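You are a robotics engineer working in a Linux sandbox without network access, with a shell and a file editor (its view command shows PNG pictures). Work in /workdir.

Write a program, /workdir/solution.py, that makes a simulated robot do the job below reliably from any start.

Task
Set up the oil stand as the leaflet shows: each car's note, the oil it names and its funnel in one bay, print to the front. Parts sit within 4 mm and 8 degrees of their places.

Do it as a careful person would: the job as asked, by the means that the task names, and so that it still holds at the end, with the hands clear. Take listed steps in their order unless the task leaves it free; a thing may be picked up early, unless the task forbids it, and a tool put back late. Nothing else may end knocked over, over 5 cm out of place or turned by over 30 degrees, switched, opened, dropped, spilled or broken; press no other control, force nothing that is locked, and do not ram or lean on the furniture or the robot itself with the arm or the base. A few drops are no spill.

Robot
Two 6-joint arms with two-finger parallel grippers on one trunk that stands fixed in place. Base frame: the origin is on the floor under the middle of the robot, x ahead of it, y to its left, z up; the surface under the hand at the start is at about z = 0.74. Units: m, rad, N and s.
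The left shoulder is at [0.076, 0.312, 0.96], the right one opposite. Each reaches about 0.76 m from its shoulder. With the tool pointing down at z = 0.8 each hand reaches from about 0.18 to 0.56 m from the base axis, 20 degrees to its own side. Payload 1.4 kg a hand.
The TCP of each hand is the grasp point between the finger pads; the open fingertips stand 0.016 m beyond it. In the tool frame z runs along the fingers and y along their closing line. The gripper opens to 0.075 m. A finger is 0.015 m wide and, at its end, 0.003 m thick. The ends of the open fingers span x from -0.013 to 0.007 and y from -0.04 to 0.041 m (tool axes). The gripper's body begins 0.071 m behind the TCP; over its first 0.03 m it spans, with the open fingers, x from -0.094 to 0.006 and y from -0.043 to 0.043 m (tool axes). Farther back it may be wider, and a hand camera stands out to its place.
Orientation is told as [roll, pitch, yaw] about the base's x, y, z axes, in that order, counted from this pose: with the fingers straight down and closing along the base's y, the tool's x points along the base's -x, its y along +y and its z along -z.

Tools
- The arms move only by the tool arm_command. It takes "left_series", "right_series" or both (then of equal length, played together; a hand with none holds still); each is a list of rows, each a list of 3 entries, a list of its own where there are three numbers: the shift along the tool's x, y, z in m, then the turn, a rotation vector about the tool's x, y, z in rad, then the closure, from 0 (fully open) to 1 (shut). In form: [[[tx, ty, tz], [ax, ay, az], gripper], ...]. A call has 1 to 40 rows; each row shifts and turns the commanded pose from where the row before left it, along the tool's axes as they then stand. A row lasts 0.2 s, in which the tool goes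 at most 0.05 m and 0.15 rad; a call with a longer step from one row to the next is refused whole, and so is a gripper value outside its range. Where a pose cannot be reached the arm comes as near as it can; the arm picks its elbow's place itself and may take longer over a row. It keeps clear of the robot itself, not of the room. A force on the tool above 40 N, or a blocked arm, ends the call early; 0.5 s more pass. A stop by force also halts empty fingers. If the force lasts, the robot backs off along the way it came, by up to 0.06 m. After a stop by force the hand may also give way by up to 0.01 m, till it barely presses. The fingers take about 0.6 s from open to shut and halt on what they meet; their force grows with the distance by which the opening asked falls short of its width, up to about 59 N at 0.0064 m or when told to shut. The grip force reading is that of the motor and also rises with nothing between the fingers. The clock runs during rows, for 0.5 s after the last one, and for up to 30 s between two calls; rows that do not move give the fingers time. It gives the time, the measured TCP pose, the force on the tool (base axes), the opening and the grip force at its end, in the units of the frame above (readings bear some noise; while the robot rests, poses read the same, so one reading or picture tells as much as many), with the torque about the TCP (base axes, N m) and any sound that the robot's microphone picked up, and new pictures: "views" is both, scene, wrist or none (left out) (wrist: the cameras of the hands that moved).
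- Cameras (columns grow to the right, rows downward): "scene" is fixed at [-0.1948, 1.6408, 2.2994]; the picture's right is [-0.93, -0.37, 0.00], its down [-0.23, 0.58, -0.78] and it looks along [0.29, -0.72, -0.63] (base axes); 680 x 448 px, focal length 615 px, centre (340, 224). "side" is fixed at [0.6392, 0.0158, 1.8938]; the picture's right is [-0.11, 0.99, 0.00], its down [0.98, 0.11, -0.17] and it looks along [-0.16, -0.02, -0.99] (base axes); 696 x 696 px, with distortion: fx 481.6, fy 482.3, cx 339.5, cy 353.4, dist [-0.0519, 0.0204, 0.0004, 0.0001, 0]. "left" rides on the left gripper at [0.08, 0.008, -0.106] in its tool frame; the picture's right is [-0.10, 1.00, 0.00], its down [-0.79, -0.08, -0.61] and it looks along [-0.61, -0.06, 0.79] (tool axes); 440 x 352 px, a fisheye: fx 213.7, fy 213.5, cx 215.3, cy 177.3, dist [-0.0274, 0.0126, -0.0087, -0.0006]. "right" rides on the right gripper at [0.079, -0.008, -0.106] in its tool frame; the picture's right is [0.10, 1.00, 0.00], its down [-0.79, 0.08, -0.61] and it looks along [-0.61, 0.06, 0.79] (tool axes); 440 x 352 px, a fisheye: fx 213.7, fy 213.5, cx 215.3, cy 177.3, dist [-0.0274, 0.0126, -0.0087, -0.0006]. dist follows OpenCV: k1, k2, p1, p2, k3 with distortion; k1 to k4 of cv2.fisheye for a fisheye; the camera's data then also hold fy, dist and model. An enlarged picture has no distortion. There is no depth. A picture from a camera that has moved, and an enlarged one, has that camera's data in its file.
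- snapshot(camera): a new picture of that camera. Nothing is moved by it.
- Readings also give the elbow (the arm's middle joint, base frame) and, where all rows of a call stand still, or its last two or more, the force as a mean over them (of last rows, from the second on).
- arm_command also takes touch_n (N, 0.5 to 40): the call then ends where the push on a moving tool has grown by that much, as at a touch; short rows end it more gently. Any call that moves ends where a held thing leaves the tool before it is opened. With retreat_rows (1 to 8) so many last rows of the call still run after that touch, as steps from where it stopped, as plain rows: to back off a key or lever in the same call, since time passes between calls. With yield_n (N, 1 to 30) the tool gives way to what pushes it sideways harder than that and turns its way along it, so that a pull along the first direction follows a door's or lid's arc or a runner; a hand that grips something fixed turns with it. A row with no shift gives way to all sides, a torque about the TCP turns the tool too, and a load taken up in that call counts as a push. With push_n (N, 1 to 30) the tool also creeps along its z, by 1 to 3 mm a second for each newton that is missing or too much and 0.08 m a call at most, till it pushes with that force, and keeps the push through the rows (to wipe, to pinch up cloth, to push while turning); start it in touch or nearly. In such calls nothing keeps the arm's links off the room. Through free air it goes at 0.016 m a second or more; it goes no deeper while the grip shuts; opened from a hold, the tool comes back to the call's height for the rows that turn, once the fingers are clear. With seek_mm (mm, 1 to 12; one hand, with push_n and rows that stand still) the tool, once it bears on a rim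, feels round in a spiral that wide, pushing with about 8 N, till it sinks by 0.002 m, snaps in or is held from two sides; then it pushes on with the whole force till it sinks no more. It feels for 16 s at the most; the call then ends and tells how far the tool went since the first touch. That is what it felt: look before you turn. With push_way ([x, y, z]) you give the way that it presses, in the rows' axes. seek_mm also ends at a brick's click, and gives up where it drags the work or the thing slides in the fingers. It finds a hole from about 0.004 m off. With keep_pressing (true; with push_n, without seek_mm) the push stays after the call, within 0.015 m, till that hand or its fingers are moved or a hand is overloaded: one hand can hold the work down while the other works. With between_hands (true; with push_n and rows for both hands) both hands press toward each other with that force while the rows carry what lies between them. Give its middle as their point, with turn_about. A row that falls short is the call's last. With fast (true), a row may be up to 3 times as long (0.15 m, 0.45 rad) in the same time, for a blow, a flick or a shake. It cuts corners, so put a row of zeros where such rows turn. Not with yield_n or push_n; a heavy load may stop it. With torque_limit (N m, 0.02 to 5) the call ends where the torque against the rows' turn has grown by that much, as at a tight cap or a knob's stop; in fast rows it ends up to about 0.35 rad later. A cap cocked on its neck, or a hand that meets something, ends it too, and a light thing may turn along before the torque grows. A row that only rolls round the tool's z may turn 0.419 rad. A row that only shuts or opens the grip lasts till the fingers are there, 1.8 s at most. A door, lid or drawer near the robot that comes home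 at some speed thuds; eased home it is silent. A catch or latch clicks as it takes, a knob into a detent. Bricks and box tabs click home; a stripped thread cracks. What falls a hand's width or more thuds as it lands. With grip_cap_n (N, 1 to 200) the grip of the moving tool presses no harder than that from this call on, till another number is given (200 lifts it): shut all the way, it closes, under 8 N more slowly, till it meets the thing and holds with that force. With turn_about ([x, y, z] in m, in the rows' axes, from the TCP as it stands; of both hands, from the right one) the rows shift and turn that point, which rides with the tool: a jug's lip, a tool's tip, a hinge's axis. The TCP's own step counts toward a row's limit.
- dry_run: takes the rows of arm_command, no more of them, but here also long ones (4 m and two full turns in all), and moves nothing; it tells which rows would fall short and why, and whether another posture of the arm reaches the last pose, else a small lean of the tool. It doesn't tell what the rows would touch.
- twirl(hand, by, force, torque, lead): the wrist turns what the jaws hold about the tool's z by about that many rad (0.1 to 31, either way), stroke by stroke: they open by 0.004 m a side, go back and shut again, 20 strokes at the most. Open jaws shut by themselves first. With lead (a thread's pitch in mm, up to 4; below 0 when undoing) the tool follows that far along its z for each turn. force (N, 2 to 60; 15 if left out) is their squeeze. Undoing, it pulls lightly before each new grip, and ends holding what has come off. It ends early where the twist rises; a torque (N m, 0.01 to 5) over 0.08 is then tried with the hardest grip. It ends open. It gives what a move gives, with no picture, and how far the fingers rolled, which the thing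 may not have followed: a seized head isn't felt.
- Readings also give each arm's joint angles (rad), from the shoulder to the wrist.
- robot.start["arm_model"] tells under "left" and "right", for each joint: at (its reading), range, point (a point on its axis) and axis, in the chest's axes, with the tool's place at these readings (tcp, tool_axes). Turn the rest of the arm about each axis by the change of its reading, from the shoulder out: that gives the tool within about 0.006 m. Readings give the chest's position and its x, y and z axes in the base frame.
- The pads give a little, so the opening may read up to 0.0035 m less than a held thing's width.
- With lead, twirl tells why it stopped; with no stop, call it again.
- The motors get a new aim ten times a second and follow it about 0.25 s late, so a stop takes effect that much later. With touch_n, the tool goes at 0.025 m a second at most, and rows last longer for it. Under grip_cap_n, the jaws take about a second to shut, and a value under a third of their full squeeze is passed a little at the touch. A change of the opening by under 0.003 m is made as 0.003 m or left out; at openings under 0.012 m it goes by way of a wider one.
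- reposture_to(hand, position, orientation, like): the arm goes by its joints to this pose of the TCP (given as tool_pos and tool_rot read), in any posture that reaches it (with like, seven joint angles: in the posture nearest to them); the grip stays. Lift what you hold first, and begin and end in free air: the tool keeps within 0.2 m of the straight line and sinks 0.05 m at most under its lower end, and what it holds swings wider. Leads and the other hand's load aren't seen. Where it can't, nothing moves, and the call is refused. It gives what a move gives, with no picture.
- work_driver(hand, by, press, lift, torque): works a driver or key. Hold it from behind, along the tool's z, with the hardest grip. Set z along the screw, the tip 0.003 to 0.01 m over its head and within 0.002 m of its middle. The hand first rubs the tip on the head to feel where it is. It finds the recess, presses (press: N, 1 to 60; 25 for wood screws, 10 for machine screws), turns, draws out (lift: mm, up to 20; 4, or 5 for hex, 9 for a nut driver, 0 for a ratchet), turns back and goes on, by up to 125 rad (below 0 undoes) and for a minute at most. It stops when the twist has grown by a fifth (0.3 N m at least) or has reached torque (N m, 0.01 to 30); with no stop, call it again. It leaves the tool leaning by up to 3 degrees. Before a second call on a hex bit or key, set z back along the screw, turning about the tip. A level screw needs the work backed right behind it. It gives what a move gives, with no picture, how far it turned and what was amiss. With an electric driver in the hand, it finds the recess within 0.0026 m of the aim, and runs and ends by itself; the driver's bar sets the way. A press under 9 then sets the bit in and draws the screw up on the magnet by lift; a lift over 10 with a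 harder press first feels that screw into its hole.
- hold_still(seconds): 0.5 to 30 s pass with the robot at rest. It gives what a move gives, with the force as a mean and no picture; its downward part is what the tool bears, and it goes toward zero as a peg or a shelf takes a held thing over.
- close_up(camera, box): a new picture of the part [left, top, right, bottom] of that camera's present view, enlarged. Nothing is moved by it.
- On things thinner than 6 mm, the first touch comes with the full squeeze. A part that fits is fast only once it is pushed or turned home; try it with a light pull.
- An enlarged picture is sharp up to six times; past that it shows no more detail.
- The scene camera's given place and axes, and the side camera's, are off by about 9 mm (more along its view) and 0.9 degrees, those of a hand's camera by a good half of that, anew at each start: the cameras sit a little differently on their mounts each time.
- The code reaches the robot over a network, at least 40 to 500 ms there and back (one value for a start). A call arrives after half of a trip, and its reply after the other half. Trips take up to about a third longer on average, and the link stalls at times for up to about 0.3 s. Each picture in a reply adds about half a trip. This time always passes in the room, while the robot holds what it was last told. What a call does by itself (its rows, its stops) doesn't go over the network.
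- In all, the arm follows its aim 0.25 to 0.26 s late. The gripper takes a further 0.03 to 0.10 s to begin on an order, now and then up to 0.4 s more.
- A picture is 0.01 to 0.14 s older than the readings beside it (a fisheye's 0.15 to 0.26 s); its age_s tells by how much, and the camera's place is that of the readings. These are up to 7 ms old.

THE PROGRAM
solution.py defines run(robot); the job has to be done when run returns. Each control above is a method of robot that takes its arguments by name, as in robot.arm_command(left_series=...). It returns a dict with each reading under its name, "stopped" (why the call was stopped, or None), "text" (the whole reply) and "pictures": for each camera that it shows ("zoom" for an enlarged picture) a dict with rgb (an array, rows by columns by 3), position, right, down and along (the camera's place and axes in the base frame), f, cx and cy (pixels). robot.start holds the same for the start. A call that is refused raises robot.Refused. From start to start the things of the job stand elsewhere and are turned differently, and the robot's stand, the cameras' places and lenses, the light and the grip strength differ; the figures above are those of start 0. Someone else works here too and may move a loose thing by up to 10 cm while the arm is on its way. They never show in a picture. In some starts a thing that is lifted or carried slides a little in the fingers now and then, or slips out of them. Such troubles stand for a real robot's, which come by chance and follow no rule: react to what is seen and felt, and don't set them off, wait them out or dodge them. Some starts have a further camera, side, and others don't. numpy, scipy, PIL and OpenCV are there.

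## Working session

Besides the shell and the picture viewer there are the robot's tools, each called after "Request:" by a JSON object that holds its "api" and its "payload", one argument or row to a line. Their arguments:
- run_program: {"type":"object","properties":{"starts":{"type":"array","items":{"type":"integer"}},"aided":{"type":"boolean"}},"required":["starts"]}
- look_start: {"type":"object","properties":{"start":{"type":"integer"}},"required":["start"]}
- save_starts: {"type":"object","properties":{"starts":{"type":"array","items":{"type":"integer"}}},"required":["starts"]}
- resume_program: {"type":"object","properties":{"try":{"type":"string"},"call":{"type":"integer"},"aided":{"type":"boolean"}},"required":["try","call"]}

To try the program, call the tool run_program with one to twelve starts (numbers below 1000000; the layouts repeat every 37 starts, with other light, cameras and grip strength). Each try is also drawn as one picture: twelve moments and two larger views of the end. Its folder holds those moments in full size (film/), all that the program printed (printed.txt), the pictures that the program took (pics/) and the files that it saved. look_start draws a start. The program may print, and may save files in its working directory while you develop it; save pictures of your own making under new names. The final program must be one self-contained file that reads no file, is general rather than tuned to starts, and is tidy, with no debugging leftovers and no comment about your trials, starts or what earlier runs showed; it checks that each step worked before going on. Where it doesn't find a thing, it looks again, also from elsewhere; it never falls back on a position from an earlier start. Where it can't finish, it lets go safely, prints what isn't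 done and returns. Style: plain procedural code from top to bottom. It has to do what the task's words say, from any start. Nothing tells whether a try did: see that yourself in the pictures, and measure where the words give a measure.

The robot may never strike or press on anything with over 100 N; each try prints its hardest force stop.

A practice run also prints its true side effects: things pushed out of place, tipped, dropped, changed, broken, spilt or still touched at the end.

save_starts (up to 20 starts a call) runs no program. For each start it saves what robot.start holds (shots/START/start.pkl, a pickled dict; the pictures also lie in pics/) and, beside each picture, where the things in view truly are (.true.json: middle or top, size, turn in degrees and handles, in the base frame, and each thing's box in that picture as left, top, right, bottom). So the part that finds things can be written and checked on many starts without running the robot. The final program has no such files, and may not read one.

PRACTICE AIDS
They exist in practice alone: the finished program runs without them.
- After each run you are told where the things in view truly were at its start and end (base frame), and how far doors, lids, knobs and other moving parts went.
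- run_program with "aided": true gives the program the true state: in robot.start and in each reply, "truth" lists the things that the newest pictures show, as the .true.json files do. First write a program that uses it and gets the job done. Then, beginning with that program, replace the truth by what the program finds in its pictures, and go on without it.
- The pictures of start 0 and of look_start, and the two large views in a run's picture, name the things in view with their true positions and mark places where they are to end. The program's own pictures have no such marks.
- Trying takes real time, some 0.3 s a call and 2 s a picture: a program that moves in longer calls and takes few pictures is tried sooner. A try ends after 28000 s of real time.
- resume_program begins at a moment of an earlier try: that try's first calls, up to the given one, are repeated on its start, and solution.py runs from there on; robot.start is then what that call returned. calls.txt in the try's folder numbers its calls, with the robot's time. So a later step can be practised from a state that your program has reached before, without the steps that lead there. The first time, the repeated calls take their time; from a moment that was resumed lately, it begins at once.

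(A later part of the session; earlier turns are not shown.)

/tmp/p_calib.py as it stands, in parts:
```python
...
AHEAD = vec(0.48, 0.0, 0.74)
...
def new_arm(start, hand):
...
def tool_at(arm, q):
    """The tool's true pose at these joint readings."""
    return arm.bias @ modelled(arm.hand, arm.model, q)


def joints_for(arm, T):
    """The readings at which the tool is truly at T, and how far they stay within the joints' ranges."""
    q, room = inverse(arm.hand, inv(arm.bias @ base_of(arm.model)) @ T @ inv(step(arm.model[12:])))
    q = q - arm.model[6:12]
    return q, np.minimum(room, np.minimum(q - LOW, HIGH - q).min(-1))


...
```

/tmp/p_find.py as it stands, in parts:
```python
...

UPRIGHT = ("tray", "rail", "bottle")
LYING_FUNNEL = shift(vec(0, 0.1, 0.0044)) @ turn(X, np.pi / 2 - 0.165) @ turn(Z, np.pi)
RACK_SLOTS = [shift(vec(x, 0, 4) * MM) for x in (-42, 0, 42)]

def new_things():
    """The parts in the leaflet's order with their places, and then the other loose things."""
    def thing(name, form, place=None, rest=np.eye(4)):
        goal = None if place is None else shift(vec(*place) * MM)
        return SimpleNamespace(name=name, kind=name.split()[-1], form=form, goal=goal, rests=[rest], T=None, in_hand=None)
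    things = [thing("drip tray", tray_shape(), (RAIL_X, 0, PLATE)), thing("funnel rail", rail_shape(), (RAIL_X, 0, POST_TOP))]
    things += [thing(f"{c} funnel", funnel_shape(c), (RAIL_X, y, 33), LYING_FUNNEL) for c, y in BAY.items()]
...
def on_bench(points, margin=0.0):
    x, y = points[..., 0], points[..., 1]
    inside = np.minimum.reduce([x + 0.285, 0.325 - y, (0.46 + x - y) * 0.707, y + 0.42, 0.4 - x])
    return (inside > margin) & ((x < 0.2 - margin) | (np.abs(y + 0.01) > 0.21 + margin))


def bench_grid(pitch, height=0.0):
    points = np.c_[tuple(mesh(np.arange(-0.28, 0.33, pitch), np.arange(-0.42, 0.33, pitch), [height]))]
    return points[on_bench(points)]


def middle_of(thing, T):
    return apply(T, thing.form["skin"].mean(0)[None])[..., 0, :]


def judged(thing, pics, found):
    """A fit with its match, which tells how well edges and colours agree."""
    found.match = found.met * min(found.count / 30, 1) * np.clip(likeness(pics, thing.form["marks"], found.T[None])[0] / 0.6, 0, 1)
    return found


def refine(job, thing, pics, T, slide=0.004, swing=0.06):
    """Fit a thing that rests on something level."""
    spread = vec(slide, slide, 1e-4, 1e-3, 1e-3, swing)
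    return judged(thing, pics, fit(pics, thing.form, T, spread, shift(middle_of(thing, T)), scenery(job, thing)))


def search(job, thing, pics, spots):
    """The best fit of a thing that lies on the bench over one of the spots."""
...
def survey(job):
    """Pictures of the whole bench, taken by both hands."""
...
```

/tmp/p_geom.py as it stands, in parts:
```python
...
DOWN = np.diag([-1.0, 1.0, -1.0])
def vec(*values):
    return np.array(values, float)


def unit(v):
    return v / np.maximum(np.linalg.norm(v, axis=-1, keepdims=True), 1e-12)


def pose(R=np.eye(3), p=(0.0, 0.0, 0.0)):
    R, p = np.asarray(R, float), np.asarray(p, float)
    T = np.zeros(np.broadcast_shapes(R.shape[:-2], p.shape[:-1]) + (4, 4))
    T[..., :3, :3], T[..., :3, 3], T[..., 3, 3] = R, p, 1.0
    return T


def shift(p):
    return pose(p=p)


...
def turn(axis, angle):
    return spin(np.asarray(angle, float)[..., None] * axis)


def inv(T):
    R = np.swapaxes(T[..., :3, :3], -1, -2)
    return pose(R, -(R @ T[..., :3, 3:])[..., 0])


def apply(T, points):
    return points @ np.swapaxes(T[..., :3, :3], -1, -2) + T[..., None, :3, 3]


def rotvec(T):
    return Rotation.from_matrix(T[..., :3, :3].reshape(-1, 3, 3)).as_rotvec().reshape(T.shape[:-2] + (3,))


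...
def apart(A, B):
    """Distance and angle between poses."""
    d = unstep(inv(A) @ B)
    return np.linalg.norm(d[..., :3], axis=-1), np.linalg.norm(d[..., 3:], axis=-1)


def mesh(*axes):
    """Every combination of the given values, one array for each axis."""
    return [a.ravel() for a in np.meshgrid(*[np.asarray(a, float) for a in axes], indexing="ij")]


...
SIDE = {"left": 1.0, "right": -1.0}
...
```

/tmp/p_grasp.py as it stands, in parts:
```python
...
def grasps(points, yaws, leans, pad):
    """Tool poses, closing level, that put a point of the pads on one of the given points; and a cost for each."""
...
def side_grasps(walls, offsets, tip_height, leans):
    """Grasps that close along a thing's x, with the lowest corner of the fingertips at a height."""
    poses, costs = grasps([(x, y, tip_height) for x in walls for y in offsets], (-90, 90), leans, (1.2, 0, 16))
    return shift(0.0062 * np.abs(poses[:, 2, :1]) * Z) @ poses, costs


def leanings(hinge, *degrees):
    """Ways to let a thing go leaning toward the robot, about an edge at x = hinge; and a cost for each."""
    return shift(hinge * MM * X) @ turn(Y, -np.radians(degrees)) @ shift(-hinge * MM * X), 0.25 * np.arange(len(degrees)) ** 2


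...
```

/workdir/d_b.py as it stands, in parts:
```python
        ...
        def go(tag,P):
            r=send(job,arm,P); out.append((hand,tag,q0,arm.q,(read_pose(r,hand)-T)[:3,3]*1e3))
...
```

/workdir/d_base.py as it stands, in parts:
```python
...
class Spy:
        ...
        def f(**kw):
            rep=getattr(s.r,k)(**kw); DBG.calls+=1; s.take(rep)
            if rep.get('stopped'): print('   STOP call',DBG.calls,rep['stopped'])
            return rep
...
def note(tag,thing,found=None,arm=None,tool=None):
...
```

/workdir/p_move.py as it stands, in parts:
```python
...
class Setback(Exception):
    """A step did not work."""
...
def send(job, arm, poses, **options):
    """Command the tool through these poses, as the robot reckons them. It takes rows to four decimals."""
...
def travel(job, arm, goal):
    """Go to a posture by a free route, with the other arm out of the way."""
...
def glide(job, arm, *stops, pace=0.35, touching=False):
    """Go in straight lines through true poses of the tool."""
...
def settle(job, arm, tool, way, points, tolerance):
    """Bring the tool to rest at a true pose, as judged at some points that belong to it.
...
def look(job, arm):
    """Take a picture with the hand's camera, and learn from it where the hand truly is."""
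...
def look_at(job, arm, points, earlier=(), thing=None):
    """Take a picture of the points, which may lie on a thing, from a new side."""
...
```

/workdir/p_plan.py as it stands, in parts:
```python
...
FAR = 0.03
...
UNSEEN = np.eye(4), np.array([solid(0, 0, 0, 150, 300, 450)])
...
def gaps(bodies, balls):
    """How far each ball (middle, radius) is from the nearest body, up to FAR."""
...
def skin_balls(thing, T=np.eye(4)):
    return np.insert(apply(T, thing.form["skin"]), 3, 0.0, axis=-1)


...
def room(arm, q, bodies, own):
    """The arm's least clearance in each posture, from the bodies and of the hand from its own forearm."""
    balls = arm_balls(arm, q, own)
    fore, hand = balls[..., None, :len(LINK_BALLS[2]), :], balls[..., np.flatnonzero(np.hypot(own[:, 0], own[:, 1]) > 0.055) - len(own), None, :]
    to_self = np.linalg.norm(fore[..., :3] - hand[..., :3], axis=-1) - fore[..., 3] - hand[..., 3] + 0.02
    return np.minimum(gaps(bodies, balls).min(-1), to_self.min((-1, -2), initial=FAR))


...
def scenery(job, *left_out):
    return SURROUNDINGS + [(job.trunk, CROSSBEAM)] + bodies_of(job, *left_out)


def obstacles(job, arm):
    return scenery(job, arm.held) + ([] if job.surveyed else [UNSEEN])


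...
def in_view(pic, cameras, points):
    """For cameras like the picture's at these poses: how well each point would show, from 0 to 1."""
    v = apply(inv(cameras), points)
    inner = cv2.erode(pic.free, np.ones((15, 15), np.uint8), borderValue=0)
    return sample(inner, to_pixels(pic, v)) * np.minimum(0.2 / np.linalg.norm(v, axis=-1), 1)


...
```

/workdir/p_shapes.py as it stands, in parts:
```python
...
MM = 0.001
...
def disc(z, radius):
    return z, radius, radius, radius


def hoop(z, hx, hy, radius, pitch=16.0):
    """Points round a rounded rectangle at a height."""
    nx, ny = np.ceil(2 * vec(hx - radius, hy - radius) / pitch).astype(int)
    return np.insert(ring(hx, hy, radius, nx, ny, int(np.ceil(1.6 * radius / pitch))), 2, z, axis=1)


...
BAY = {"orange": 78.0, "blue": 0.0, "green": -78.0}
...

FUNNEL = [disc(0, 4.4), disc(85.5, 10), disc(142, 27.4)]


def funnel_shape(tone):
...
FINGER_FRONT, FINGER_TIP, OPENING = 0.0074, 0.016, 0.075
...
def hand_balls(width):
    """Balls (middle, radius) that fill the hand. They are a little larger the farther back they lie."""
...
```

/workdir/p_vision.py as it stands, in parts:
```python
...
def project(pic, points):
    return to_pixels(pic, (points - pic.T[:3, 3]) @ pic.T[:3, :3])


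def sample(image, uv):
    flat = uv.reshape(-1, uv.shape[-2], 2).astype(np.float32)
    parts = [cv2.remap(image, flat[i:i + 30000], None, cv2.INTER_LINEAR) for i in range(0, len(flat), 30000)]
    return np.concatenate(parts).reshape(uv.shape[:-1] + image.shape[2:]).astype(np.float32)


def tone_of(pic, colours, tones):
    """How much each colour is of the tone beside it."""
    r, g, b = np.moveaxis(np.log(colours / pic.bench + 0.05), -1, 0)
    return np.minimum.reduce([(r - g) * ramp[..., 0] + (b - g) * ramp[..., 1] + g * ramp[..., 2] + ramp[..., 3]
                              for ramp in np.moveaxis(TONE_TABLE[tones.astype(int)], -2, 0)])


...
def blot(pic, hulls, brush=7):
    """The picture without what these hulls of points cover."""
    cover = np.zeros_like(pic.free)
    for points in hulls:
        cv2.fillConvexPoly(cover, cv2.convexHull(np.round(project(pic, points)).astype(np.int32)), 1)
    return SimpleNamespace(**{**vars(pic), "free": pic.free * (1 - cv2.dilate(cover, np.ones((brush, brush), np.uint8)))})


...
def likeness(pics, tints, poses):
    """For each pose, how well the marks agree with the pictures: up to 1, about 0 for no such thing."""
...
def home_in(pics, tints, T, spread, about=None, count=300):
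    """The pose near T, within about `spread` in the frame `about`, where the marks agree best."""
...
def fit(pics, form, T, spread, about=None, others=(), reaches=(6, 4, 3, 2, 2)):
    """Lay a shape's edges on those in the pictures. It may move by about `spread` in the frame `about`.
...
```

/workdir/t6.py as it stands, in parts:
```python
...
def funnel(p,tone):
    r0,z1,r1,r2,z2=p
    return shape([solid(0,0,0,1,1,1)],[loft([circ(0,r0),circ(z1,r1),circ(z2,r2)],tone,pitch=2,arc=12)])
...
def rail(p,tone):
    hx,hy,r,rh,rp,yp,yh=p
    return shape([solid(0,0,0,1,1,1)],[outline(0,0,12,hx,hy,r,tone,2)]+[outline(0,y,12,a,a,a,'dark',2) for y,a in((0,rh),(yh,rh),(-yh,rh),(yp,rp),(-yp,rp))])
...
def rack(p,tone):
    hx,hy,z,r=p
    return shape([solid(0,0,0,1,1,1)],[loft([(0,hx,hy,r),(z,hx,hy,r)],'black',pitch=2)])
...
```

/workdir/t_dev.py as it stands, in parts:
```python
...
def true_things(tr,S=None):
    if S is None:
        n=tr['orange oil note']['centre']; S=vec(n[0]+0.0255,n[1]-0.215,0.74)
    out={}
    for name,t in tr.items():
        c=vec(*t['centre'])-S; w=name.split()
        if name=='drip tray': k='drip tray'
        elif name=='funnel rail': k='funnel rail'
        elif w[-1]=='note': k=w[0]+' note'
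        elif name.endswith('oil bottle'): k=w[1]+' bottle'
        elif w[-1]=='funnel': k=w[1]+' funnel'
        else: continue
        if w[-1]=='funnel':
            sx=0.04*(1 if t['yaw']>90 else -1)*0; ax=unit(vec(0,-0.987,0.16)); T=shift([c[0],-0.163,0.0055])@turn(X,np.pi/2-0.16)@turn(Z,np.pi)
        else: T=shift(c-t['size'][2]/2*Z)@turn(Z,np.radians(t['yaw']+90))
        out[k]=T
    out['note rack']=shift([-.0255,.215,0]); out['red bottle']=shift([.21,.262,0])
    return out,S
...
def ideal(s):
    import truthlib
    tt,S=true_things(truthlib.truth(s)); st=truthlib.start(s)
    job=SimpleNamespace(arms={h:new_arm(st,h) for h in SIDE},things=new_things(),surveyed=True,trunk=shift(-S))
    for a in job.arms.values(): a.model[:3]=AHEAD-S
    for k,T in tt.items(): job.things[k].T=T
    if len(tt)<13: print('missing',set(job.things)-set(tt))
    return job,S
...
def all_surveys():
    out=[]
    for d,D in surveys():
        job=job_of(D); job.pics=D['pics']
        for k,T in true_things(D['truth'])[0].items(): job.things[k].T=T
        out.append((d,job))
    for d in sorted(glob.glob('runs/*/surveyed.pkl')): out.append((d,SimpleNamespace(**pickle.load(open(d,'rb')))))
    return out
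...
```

View /workdir/v/a.png

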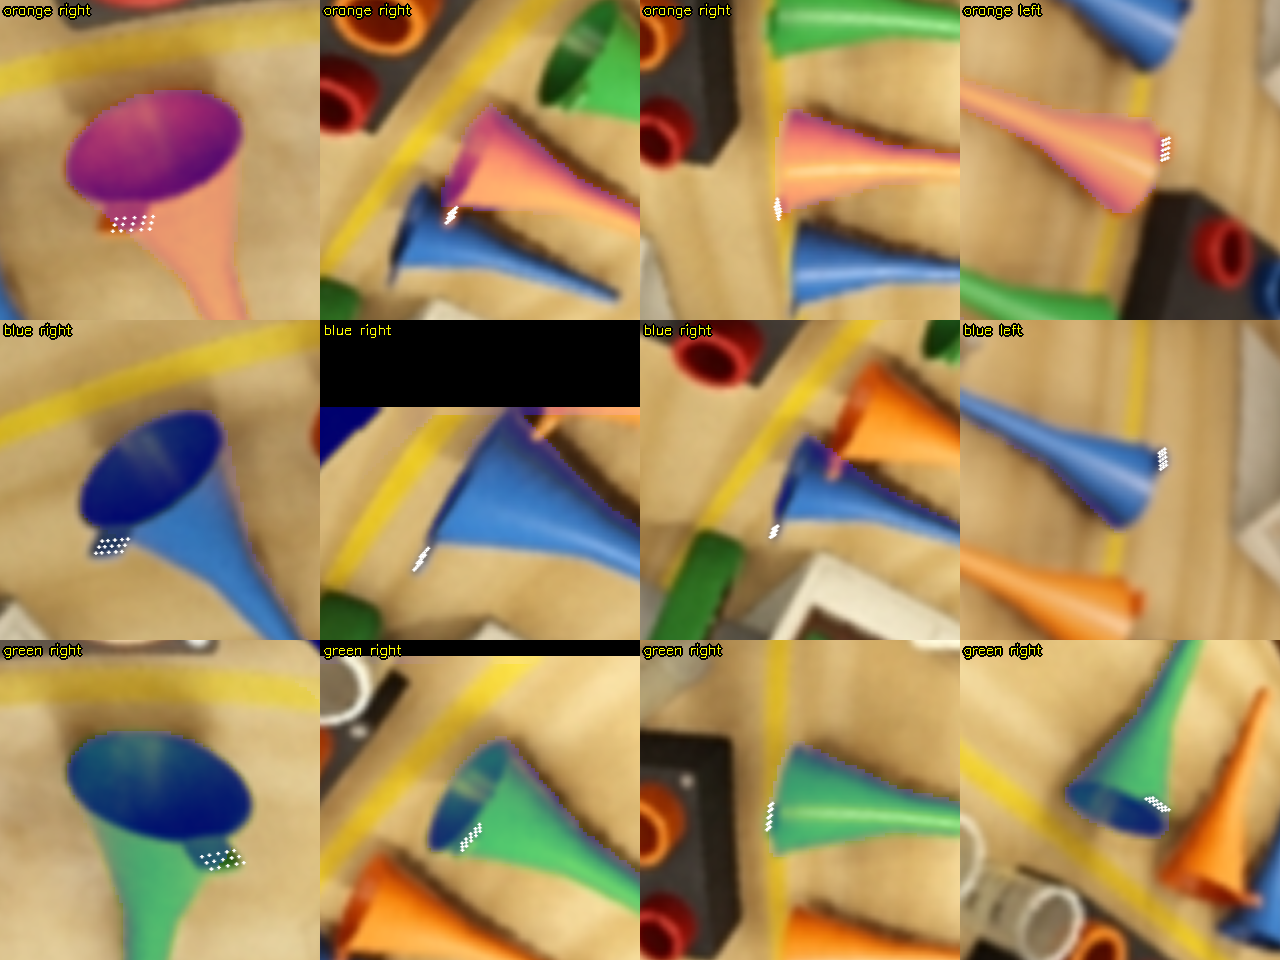

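```bash
cd /workdir && cp /tmp/p_shapes.py p_shapes.py && cat > t4.py <<'E'
TAB=np.c_[tuple(mesh((-10.5,-8,-5,-2.5,0,2.5,5,8,10.5),(-31.5,-34,-36.5),[141]))]*MM
def find_tab(funnel,pics,T,brush):
    cones=[apply(T,np.vstack([hoop(*s,4) for s in pair])*MM) for pair in zip(FUNNEL,FUNNEL[1:])]
    poses=T@turn(Z,np.radians(np.arange(0,360,1.5))); points=apply(poses,TAB); score=0
    for pic in pics:
        uv=project(pic,points)
        shown=sample(blot(pic,cones,brush).free,uv)*np.clip(tone_of(pic,sample(pic.rgb,uv),funnel.form['marks'][0,3]),0,1)
        score=score+shown@np.where(np.abs(TAB[:,0])<0.006,1/15,-1/24)*0.2/np.linalg.norm(points[0,0]-pic.T[:3,3])
    score=sum(np.roll(score,k) for k in range(-3,4))/7*(points[:,-5,2]>0)
    return poses[score.argmax()],score
for d,job in all_surveys():
  for brush in (1,3):
    TH=new_things(); out=d[5:17]
    for c in BAY:
        t=job.things[c+' funnel']; t.form=TH[t.name].form
        if t.T is None: continue
        t.T=T=refine(job,t,job.pics,t.T).T
        T2,s=find_tab(t,job.pics,T,brush)
        far=np.roll(s,-s.argmax())[20:-20].max()
        out+=' | %s roll %6.1f score %.2f/%.2f'%(c,np.degrees(np.arctan2(-T2[0,1],-T2[2,1])),s.max(),far)
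    print(out)
E
./mk t4.py
```

```text
011_start0/s | orange roll   17.8 score 1.98/0.41 | blue roll   13.3 score 0.55/0.01 | green roll  -20.9 score 1.05/0.60
011_start0/s | orange roll   17.8 score 1.18/0.15 | blue roll   13.3 score 0.33/0.00 | green roll  -17.9 score 0.57/0.27
012_start1/s | orange roll   17.8 score 1.86/0.87 | blue roll   14.7 score 1.01/0.23 | green roll   -8.8 score 1.16/0.73
012_start1/s | orange roll   20.9 score 1.05/0.51 | blue roll   16.3 score 0.52/0.20 | green roll   -7.2 score 0.38/0.23
012_start16/ | orange roll   19.4 score 1.62/0.47 | blue roll   16.3 score 0.72/0.01 | green roll  -25.5 score 1.22/0.73
012_start16/ | orange roll   19.4 score 1.18/0.18 | blue roll   16.3 score 0.40/0.00 | green roll  -30.0 score 0.56/0.44
012_start17/ | orange roll   19.4 score 1.33/0.54 | blue roll   17.8 score 0.66/0.02 | green roll  -16.4 score 1.05/0.59
012_start17/ | orange roll   20.9 score 0.55/0.28 | blue roll   19.3 score 0.38/0.00 | green roll  -20.9 score 0.53/0.23
012_start24/ | orange roll   19.4 score 1.63/0.48 | blue roll   16.3 score 0.42/0.02 | green roll  -20.9 score 1.01/0.58
012_start24/ | orange roll   22.4 score 1.00/0.32 | blue roll   17.8 score 0.20/0.00 | green roll  -22.5 score 0.48/0.30
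012_start27/ | orange roll   19.3 score 1.58/0.41 | blue roll   16.3 score 0.64/0.03 | green roll  -22.5 score 1.13/0.72
012_start27/ | orange roll   19.3 score 1.00/0.18 | blue roll   14.8 score 0.24/0.00 | green roll    1.9 score 0.30/0.22
012_start3/s | orange roll   19.4 score 1.04/0.44 | blue roll   14.8 score 0.49/0.04 | green roll  -10.3 score 1.53/0.54
012_start3/s | orange roll   22.4 score 0.56/0.19 | blue roll   13.2 score 0.22/0.01 | green roll  -10.3 score 0.84/0.15
012_start40/ | orange roll   17.8 score 1.63/0.37 | blue roll   16.3 score 0.62/0.01 | green roll  -24.0 score 1.26/0.81
012_start40/ | orange roll   16.3 score 0.94/0.19 | blue roll   16.3 score 0.21/0.00 | green roll  -22.4 score 0.42/0.29
012_start7/s | orange roll   13.3 score 2.16/0.25 | blue roll   16.3 score 0.84/0.01 | green roll  -16.4 score 1.08/0.70
012_start7/s | orange roll   14.8 score 0.94/0.10 | blue roll   17.8 score 0.27/0.00 | green roll   51.5 score 0.25/0.20
014_start2/s | blue roll   17.9 score 0.75/0.10 | green roll  -14.8 score 1.56/0.59
014_start2/s | blue roll   20.9 score 0.39/0.07 | green roll  -16.3 score 0.59/0.22
018_start0/s | orange roll   17.8 score 1.73/0.23 | blue roll   16.3 score 0.84/0.04 | green roll  -19.4 score 1.13/0.76
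018_start0/s | orange roll   19.4 score 1.02/0.07 | blue roll   16.3 score 0.53/0.01 | green roll   21.6 score 0.35/0.30
018_start2/s | orange roll   16.4 score 1.91/0.34 | blue roll   17.9 score 0.84/0.00 | green roll  -14.8 score 1.43/0.58
018_start2/s | orange roll   16.4 score 0.92/0.11 | blue roll   17.9 score 0.43/0.00 | green roll  -14.8 score 0.67/0.20
```

```bash
cd /workdir && python - <<'E'
def sub(f,a,b,n=1):
    s=open(f).read(); assert s.count(a)>=1,(f,a); open(f,'w').write(s.replace(a,b))
def cut(f,a,b,new):
    s=open(f).read(); i=s.index(a); j=s.index(b,i) if b else len(s); open(f,'w').write(s[:i]+new+s[j:])
sub('p_shapes.py','''FUNNEL = [disc(0, 4.4), disc(85.5, 10), disc(142, 27.4)]
''','''FUNNEL = [disc(0, 4.4), disc(85.5, 10), disc(142, 27.4)]
TAB = np.c_[tuple(mesh(np.linspace(-10.4, 10.4, 9), (-31.5, -34, -36.5), [141]))] * MM
''')
sub('p_find.py','''T=None, in_hand=None)''','''
                               T=None, in_hand=None, setbacks=[])''')
sub('p_find.py',"rests=[rest], \n","rests=[rest],\n")
sub('p_plan.py','([] if job.surveyed else [UNSEEN])','([UNSEEN] if job.searching else [])')
s=open('p_find.py').read()
s+='''

def turned_to_tab(funnel, pics, T):
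    """A funnel's pose, turned about its axis to where its colour shows beyond its rim."""
    cones = [apply(T, np.vstack([hoop(*section, 4) for section in pair]) * MM) for pair in zip(FUNNEL, FUNNEL[1:])]
    poses = T @ turn(Z, np.radians(np.arange(0, 360, 1.5)))
    points, weights, score = apply(poses, TAB), np.where(np.abs(TAB[:, 0]) < 0.006, 1 / 15, -1 / 24), 0
    for pic in pics:
        uv = project(pic, points)
        tone = np.clip(tone_of(pic, sample(pic.rgb, uv), funnel.form["marks"][0, 3]), 0, 1)
        score += (tone * sample(blot(pic, cones, 1).free, uv)) @ weights * 0.2 / np.linalg.norm(points[0, 0] - pic.T[:3, 3])
    score = sum(np.roll(score, k) for k in range(-3, 4)) / 7 * (points[:, :, 2].min(1) > 0)
    return poses[score.argmax()] if score.max() > 0.2 else T


def in_holder(thing, T):
    """Whether a thing at T sits in the stand or, if it is a note, in the rack."""
    return thing.kind == "note" or np.all(np.abs(middle_of(thing, T)[:2]) < (0.085, 0.135))


def measure(job, thing, pics, T):
    """Fit a thing that rests near the pose T."""
    level = not in_holder(thing, T)
    spread = vec(0.004, 0.004, 1e-4, 1e-3, 1e-3, 0.06) if level else vec(0.003, 0.003, 0.003, 0.04, 0.04, 0.06)
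    about, fits = shift(middle_of(thing, T)), []
    while len(fits) < 3 and not (fits and fits[-1].match > 0.6):
        guess = home_in(pics, thing.form["marks"], T, len(fits) * spread, about) if fits else T
        fits.append(judged(thing, pics, fit(pics, thing.form, guess, spread, about, scenery(job, thing))))
    return max(fits, key=lambda found: found.match + 0.05 * (found is fits[0]))


def upright_and_ahead(thing, T):
    """The one of the two like poses of a two-faced thing that is nearer to its pose in the stand."""
    return T @ turn(Z, np.pi) if thing.kind in ("tray", "rail", "rack") and T[0, 0] < 0 else T


def find(job, thing, pics):
    """Find a thing in these pictures and, as long as that is not sure, in new ones from other sides."""
    pics, spots = list(pics), bench_grid(0.008)
    for looks in range(9):
        fits = [measure(job, thing, pics, thing.T)] if pics and thing.T is not None else []
        if pics and not (fits and fits[0].match > SURE):
            fits.append(search(job, thing, pics, spots))
        found = max(fits, key=lambda f: f.match, default=SimpleNamespace(match=0.0))
        note("find", thing, found if fits else None)
        job.searching = found.match < SURE
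        if found.match > SURE / 2:
            points = apply(found.T, thing.form["skin"][::5])
            if not job.searching and sum(in_view(pic, pic.T, points).mean() for pic in pics) > 1 - 0.1 * looks:
                thing.T = turned_to_tab(thing, pics, found.T) if thing.kind == "funnel" else upright_and_ahead(thing, found.T)
                return
        else:
            points = bench_grid(0.04, 0.03)
            if thing.T is not None and looks < 4:
                points = points[np.argsort(np.linalg.norm(points - middle_of(thing, thing.T), axis=1))[:25]]
        side = points[:, 1].mean() - job.trunk[1, 3] + (0.1 if looks % 2 else -0.1)
        pics.append(look_at(job, job.arms["left" if side > 0 else "right"], points, pics, thing))
    raise Setback(f"the {thing.name} is not to be found")


def find_all(job):
    pics, things = survey(job), job.things
    loose = [t for kind in ("bottle", "funnel", "rack", "rail", "tray") for t in things.values() if t.kind == kind]
    for thing in loose:
        found = search(job, thing, pics, bench_grid(0.008))
        thing.T = found.T if found.match > SURE / 2 else None
    for thing in loose:
        if thing.T is not None or thing.name != "red bottle":
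            find(job, thing, pics)
    slots = things["note rack"].T @ np.array(RACK_SLOTS)
    for thing in things.values():
        if thing.kind == "note":
            tints = thing.form["marks"]
            thing.T = slots[likeness(pics, tints[tints[:, 4] > 0], slots).argmax()]
    job.pics = pics
'''
s=s.replace('UPRIGHT = ("tray", "rail", "bottle")\n','UPRIGHT = ("tray", "rail", "bottle")\nSURE = 0.35\n')
open('p_find.py','w').write(s)

cut('p_grasp.py','def leanings(',None,'''def hooks():
    """Poses of the shut fingers in the rail's middle hole, and a cost for each."""
    tilt, yaw = mesh(np.radians(range(0, 41, 10)), np.radians(range(0, 360, 15)))
    return shift(0.004 * Z) @ turn(Y, tilt) @ turn(Z, yaw) @ pose(DOWN) @ shift(-FINGER_TIP * Z), 2 * tilt ** 2


def leanings(hinge, *degrees):
    """Ways to let a thing go leaning toward the robot, about an edge at x = hinge; and a cost for each."""
    return shift(hinge * MM * X) @ turn(Y, -np.radians(degrees)) @ shift(-hinge * MM * X), 0.25 * np.arange(len(degrees)) ** 2


def handling(options, width, wide, release, force, entry=0, settings=None):
    """A way to hold a thing: its width in the fingers, their opening on the way to it and on letting go, their
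    force, how deep it sits in its place, and the poses in which it may be let go there (none: it is not lifted)."""
    return SimpleNamespace(grasps=options[0], costs=options[1], width=width * MM, wide=wide * MM, release=release * MM,
                           force=force, entry=entry * MM, settings=settings)


ROLLS = np.radians(np.arange(-150, 181, 30))
RIM_GRASPS = grasps([(0, 0, 140.5)], range(0, 360, 10), range(-75, 91, 5), (-2, 0, 4))
CARRYING = {
    "tray": handling(side_grasps((-23.5, 23.5), range(-40, 41, 10), 9, range(-30, 46, 5)), 2.5, 16, 6, 40, 18, leanings(-24.5, 0, 3, 6)),
    "rail": handling(side_grasps((0,), range(-60, 61, 10), 2.5, range(-30, 51, 5)), 40, 54, 50, 50, 17, leanings(-7, 0, 4, 8, 12)),
    "funnel": handling(RIM_GRASPS, 56, 73, 66, 15, 88, (turn(Z, ROLLS), 0.6 * np.abs(ROLLS))),
    "bottle": handling(grasps([(0, 0, 137)], range(0, 360, 10), range(-16, 81, 8), (-0.5, 0, 7)), 30, 52, 42, 45, 18, leanings(0, 0)),
    "note": handling(side_grasps((0,), (0, -10, 10), 36, range(-30, 51, 5)), 2, 18, 8, 30, 11, leanings(0, 6.5)),
}
TWISTING, DRAGGING = handling(RIM_GRASPS, 56, 73, 66, 10), handling(hooks(), 0, 0, 0, 10)
STAND_OFF, LIFT, EXTRA_MOVE = 0.045, 0.022, 3.0


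def clear_height(thing, hold, T):
    """How far a thing is lifted from T."""
    return LIFT + hold.entry * in_holder(thing, T) if hold.settings else 0.0


def reach_costs(arm, hold, T, height):
    """Postures at each grasp, backed off from it and lifted, and their cost by the joints' ranges."""
    tools = T[..., None, :, :] @ hold.grasps
    q, slack = joints_for(arm, np.array([tools, tools @ shift(-STAND_OFF * Z), shift(height * Z) @ tools]))
    slack = slack.min(0)
    return q, np.where(slack > 0.035, 2.5 * np.exp(-np.maximum(slack, 0) / 0.12), np.inf)


def grasp_costs(job, thing, hold, T, opening):
    """The cost of every grasp of a thing at T, for one hand after the other. It is infinite where there is no room."""
    height, bodies, result = clear_height(thing, hold, T), scenery(job, thing), []
    loose, tight = hand_balls(opening), hand_balls(hold.width)
    tips = loose[:, 2] > -0.025
    lifted = gaps(bodies, skin_balls(thing, shift(height * Z) @ T)).min() if height else FAR
    for arm in job.arms.values():
        q, costs = reach_costs(arm, hold, T, height)
        ok, least = np.flatnonzero(np.isfinite(costs)), np.full(len(costs), lifted)
        for way, own, give, others in ((1, loose[~tips], 0, [(T, thing.form["solids"])]), (2, tight[~tips], 0, []), (1, loose[tips], 0.002, [])):
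            for t in (0, 1, 0.5):
                gap = room(arm, q[0, ok] * (1 - t) + q[way, ok] * t, bodies + others, own)
                least[ok] = np.minimum(least[ok], 4 * (gap + give) if give else gap)
                ok = ok[least[ok] > 0]
        result.append(costs + np.where(least > 0, 2.5 * np.exp(-np.maximum(least, 0) / 0.005), np.inf))
    return np.concatenate(result)


def own_costs(job, thing, hold):
    """The cost of every grasp in itself, for one hand after the other. Grasps like those that went wrong cost more."""
    costs = {hand: hold.costs.copy() for hand in job.arms}
    for move in thing.setbacks:
        far, angle = apart(move.grasp, hold.grasps)
        costs[move.arm.hand] += np.exp(-(far / 0.02) ** 2 - (angle / 0.3) ** 2)
    return np.concatenate(list(costs.values()))


def new_move(job, thing, hold, k, target, cost):
    arm = list(job.arms.values())[k // len(hold.grasps)]
    return SimpleNamespace(thing=thing, hold=hold, arm=arm, grasp=hold.grasps[k % len(hold.grasps)], target=target, cost=cost)


def setting_costs(job, thing, hold):
    """For every grasp, the cost of setting a thing into its place, and the pose in which it is let go."""
    poses = thing.goal @ hold.settings[0]
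    costs = np.array([grasp_costs(job, thing, hold, T, hold.release) for T in poses]) + hold.settings[1][:, None]
    return costs.min(0), poses[costs.argmin(0)]


def are_free(job, thing, poses, margin):
    """Which of these poses on the bench have room for the thing."""
    skin = skin_balls(thing, poses)[:, ::3]
    return on_bench(skin, 0.75 * margin).all(1) & (gaps(scenery(job, thing)[1:], skin).min(1) > margin)


def free_stops(job, thing):
    """Poses in which a thing can be set down on the bench for a while."""
    spots = bench_grid(0.045)
    spots = spots[(spots[:, 0] < 0.12) & (spots[:, 1] > -0.3)]
    poses = (shift(spots)[:, None] @ turn(Z, np.arange(0, 2 * np.pi, np.pi / 6))).reshape(-1, 4, 4)
    return poses[are_free(job, thing, poses, 0.02)]


def plan_carry(job, thing, later=None):
    """The next move of a thing on its way to its place. Its cost is infinite where there is no way.

    If no grasp serves for the whole way, it goes by way of one or two stops. With `later`, the job as it
    will stand at the thing's turn, it is only brought to a stop from which it can go on then."""
    hold = CARRYING[thing.kind]
    here, own = grasp_costs(job, thing, hold, thing.T, hold.wide), own_costs(job, thing, hold)
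    there, settings = setting_costs(later or job, thing, hold)
    direct = here + own + there + (np.inf if later else 0)
    stops = free_stops(job, thing) if direct.min() > EXTRA_MOVE + 1 and thing.kind in UPRIGHT else []
    if len(stops) and np.isfinite(here.min() + there.min()):
        via = np.hstack([reach_costs(arm, hold, stops, LIFT)[1] for arm in job.arms.values()])
        via += 1.5 * np.linalg.norm(stops[:, :2, 3] - (-0.17, 0), axis=1)[:, None]
        checked = set()
        for _ in range(60):
            last = EXTRA_MOVE + (via + own + there).min(1)
            onward = via + last[:, None]
            earlier = EXTRA_MOVE + (via + own + onward.min(0)).min(1)
            total = here + own + via + np.minimum(last, earlier)[:, None]
            first, k = np.unravel_index(total.argmin(), total.shape)
            if total.min() >= direct.min():
                break
            second = first if last[first] <= earlier[first] else onward[:, (via[first] + own + onward.min(0)).argmin()].argmin()
            if checked >= {first, second}:
                return new_move(job, thing, hold, k, stops[first], total.min())
            for stop in {first, second} - checked:
                for scene in filter(None, (job, later)):
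                    via[stop] = np.maximum(via[stop], grasp_costs(scene, thing, hold, stops[stop], hold.wide))
                checked.add(stop)
    k = direct.argmin()
    return new_move(job, thing, hold, k, settings[k], direct[k])


def plan_slide(job, thing, hold, path, rest):
    """The move that slides a thing along a path of poses as far as pays, given the cost of the rest from each."""
    costs = np.maximum.accumulate([grasp_costs(job, thing, hold, T, hold.wide) for T in path])
    costs = (costs + own_costs(job, thing, hold) + np.array(rest)[:, None])[1:]
    i, k = np.unravel_index(costs.argmin(), costs.shape)
    return new_move(job, thing, hold, k, path[i + 1], costs[i, k])


def plan_twist(job, funnel):
    """The move that turns a funnel in its hole, as far toward its proper turn as one grasp allows."""
    angle = rotvec(inv(funnel.T) @ funnel.goal)[2]
    angles = np.linspace(0, angle, 2 + int(abs(angle) / 0.25))
    return plan_slide(job, funnel, TWISTING, funnel.T @ turn(Z, angles), 3 * np.sqrt(np.abs(angle - angles)))


def plan_drag(job, rail):
    """The move that draws the rail over the bench, away from the robot, to where it can be gripped."""
    hold, moves = CARRYING["rail"], []
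    onward = own_costs(job, rail, hold) + setting_costs(job, rail, hold)[0]
    for way in (X, unit(X + Y), unit(X - Y)):
        path = shift(np.arange(0, 0.1, 0.012)[:, None] * way) @ rail.T
        free = np.minimum.accumulate(np.r_[True, are_free(job, rail, path[1:], 0.004)])
        rest = [(grasp_costs(job, rail, hold, T, hold.wide) + onward).min() if ok else np.inf for T, ok in zip(path, free)]
        moves.append(plan_slide(job, rail, DRAGGING, path, rest))
    return min(moves, key=lambda move: move.cost)


def foresee(job, count):
    """The job as it will stand when so many parts are set."""
    things = [SimpleNamespace(**{**vars(t), "T": t.goal}) if i < count else t for i, t in enumerate(job.things.values())]
    return SimpleNamespace(**{**vars(job), "things": {t.name: t for t in things}})


def plan_clearing(job, part):
    """The move that takes a bottle aside which would be in this part's way or hard to get at after it, or None."""
    def cost(scene, thing, T):
        hold = CARRYING[thing.kind]
        return grasp_costs(scene, thing, hold, T, hold.wide).min()

    things, names = list(job.things.values()), list(job.things)
    now = names.index(part.name)
    for i, bottle in enumerate(things):
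        if i > now and bottle.kind == "bottle" and bottle.goal is not None:
            without = SimpleNamespace(**{**vars(job), "things": {t.name: t for t in things if t is not bottle}})
            before, after, last = (cost(foresee(job, count), bottle, bottle.T) for count in (now, now + 1, i))
            if last > 1.2 and after > before + 0.3 or any(cost(job, part, T) > cost(without, part, T) + 0.8 for T in (part.T, part.goal)):
                move = plan_carry(job, bottle, foresee(job, i))
                if np.isfinite(move.cost):
                    return move
    return None


def next_move(job, part):
    if part.kind == "funnel" and np.linalg.norm(apply(inv(part.goal) @ part.T, vec(0, 0, 0.085)[None]) - 0.085 * Z) < 0.006:
        return plan_twist(job, part)
    move = plan_clearing(job, part) or plan_carry(job, part)
    if move.thing.kind == "rail" and move.cost > EXTRA_MOVE and not in_holder(part, part.T):
        drag = plan_drag(job, part)
        return drag if drag.cost + 0.5 < move.cost else move
    return move
''')
E
cat > t3.py <<'E'
def show(s,m,tag=''):
    t=m.thing; G=m.grasp
    k='twist' if m.hold is TWISTING else 'drag' if m.hold is DRAGGING else 'stop' if not in_holder(t,m.target) else 'set'
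    return '%s:%s/%s%.1f'%(t.name[:2]+t.kind[0],k,m.arm.hand[0],m.cost)
for s in map(int,sys.argv[1:]) if len(sys.argv)>1 else range(37):
    job,S=ideal(s); job.searching=False; out=[]; t0=time.time()
    for t in job.things.values():
        if t.goal is None: continue
        for n in range(8):
            far,ang=apart(t.T,t.goal)
            if far<.005 and ang<(.05 if t.kind=='funnel' else .25): break
            m=next_move(job,t); out.append(show(s,m))
            if not np.isfinite(m.cost): break
            m.thing.T=m.target
        t.T=t.goal
    print(s,' '.join(out),'%.0fs'%(time.time()-t0),flush=True)
E
python - <<'E'
s=open('/workdir/t_dev.py').read()
s=s.replace("T=shift([c[0],-0.163,0.0055])@turn(X,np.pi/2-0.16)@turn(Z,np.pi)","T=shift([c[0],-0.163,0.0055])@turn(X,np.pi/2-0.16)@turn(Z,np.pi+(0.3 if t['yaw']>90 else -0.3))")
open('/workdir/t_dev.py','w').write(s)
E
cat > p_job.py <<'E'


# ---------------------------------------------------------------- picking and placing


def grip(job, arm, width, **options):
    arm.closure = float(np.clip(1 - width / OPENING, 0, 1))
    send(job, arm, [arm.aim], **options)


def take_hold(job, move):
    """Go to a thing, see that it is still there, and shut the fingers on it."""
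    thing, arm, hold = move.thing, move.arm, move.hold
    grip(job, arm, hold.wide)
    travel(job, arm, joints_for(arm, thing.T @ move.grasp @ shift(-STAND_OFF * Z))[0])
    found = measure(job, thing, [look(job, arm)], thing.T)
    note("pre-grasp", thing, found)
    if found.match < SURE / 2:
        raise Setback(f"the {thing.name} is not where it was")
    thing.T = found.T
    tool = thing.T @ move.grasp
    near = tool @ shift(-0.02 * Z)
    settle(job, arm, near, tool[:3, 2], near[None, :3, 3], 0.0015)
    glide(job, arm, tool)
    grip(job, arm, 0, grip_cap_n=hold.force)
    note("gripped", thing, None, arm, tool)
    if abs(arm.width - hold.width) > 0.005:
        raise Setback(f"the fingers missed the {thing.name}")
    arm.held, thing.in_hand = thing, inv(move.grasp)


def look_in_hand(job, arm):
    """See how the held thing sits in the fingers."""
    thing, pic = arm.held, look(job, arm)
    found = judged(thing, [pic], fit([pic], thing.form, thing.T, vec(0.001, 0.0003, 0.001, 0.01, 0.05, 0.01), pic.tool, scenery(job, thing)))
    note("in hand", thing, found, arm)
    if found.match > SURE:
        thing.T, thing.in_hand = found.T, inv(pic.tool) @ found.T


def lower(job, arm, target, depth):
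    """Let the held thing down by small steps. Where it bears on a rim, it is rubbed round until it sinks in."""
    def height():
        return (tool_at(arm, arm.q) - tool)[2, 3]

    tool, rubs = target @ inv(arm.held.in_hand), 0
    while height() > 0.002 and rubs < 5:
        before = height()
        low = shift(max(before - (0.006 if before > depth - 0.008 else 0.04), -0.003) * Z) @ tool
        glide(job, arm, low, touching=True)
        note("down", arm.held, None, arm, tool)
        if height() > max(before - 0.002, 0.002):
            rubs += 1
            rub(job, arm, shift((height() - 0.005) * Z) @ tool, 0.0015 + 0.001 * rubs)
            note("rubbed", arm.held, None, arm, tool)
    if arm.held.kind == "tray":
        rub(job, arm, shift((height() - 0.004) * Z) @ tool, 0.005)
        note("rubbed", arm.held, None, arm, tool)
    elif height() > 0.005:
        raise Setback(f"the {arm.held.name} does not go into its place")


def rub(job, arm, tool, reach):
    corners = vec((-1, 1, 0), (1, 1, 0), (1, -1, 0), (-1, -1, 0), (-1, 0, 0), (1, 0, 0), (0, 0, 0))
    glide(job, arm, *(shift(reach * corners) @ tool), pace=0.1, touching=True)


def place(job, arm, hold, target):
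    thing = arm.held
    height = clear_height(thing, hold, target)
    travel(job, arm, joints_for(arm, shift(height * Z) @ target @ inv(thing.in_hand))[0])
    hover, skin = shift((height - LIFT + 0.007) * Z) @ target, thing.form["skin"]
    for _ in range(2):
        look_in_hand(job, arm)
        settle(job, arm, hover @ inv(thing.in_hand), -Z, apply(hover, skin[skin[:, 2] < 0.001]), 0.001)
        note("hover", thing, None, arm, hover @ inv(thing.in_hand))
    lower(job, arm, target, height - LIFT)


def let_go(job, arm, hold):
    """Ease off, open the fingers and draw them back."""
    tool = tool_at(arm, arm.q)
    glide(job, arm, tool, touching=True)
    if arm.held:
        arm.held.T = tool @ arm.held.in_hand
    arm.held = None
    grip(job, arm, max(hold.release, arm.width))
    glide(job, arm, tool @ shift(-STAND_OFF * Z))


def carry_out(job, move):
    thing, arm, hold = move.thing, move.arm, move.hold
    way = inv(thing.T) @ move.target
    take_hold(job, move)
    if hold.settings:
        glide(job, arm, shift(clear_height(thing, hold, thing.T) * Z) @ thing.T @ move.grasp)
        look_in_hand(job, arm)
        place(job, arm, hold, move.target)
    else:
        glide(job, arm, thing.T @ way @ move.grasp, touching=True)
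    let_go(job, arm, hold)
    find(job, thing, [look(job, arm)])


def is_set(part):
    skin = part.form["skin"]
    moves = apply(part.T, skin) - apply(part.goal, skin)
    angle = np.degrees(apart(part.T, part.goal)[1])
    return np.linalg.norm(moves.mean(0)) < 0.0035 and np.abs(moves[:, 2]).max() < 0.0035 and angle < (9 if part.kind == "note" else 5)


def set_part(job, part):
    for _ in range(8):
        if is_set(part):
            return
        move = job.move = next_move(job, part)
        show(move)
        if not np.isfinite(move.cost):
            raise Setback(f"no grasp for the {part.name}")
        carry_out(job, move)
    raise Setback(f"the {part.name} does not stay in its place")


def new_job(robot):
    return SimpleNamespace(robot=robot, arms={hand: new_arm(robot.start, hand) for hand in SIDE}, things=new_things(),
                           searching=True, trunk=shift(-AHEAD))
E
(./mk t3.py $(seq 0 2 36) > v/e.txt 2>&1 &  ./mk t3.py $(seq 1 2 35) > v/o.txt 2>&1; wait); cat v/e.txt v/o.txt | sort -n
```

```text
Still running in the background as job /tmp/bash_jobs.1000/7fee2044a78b (pid 4829).
```

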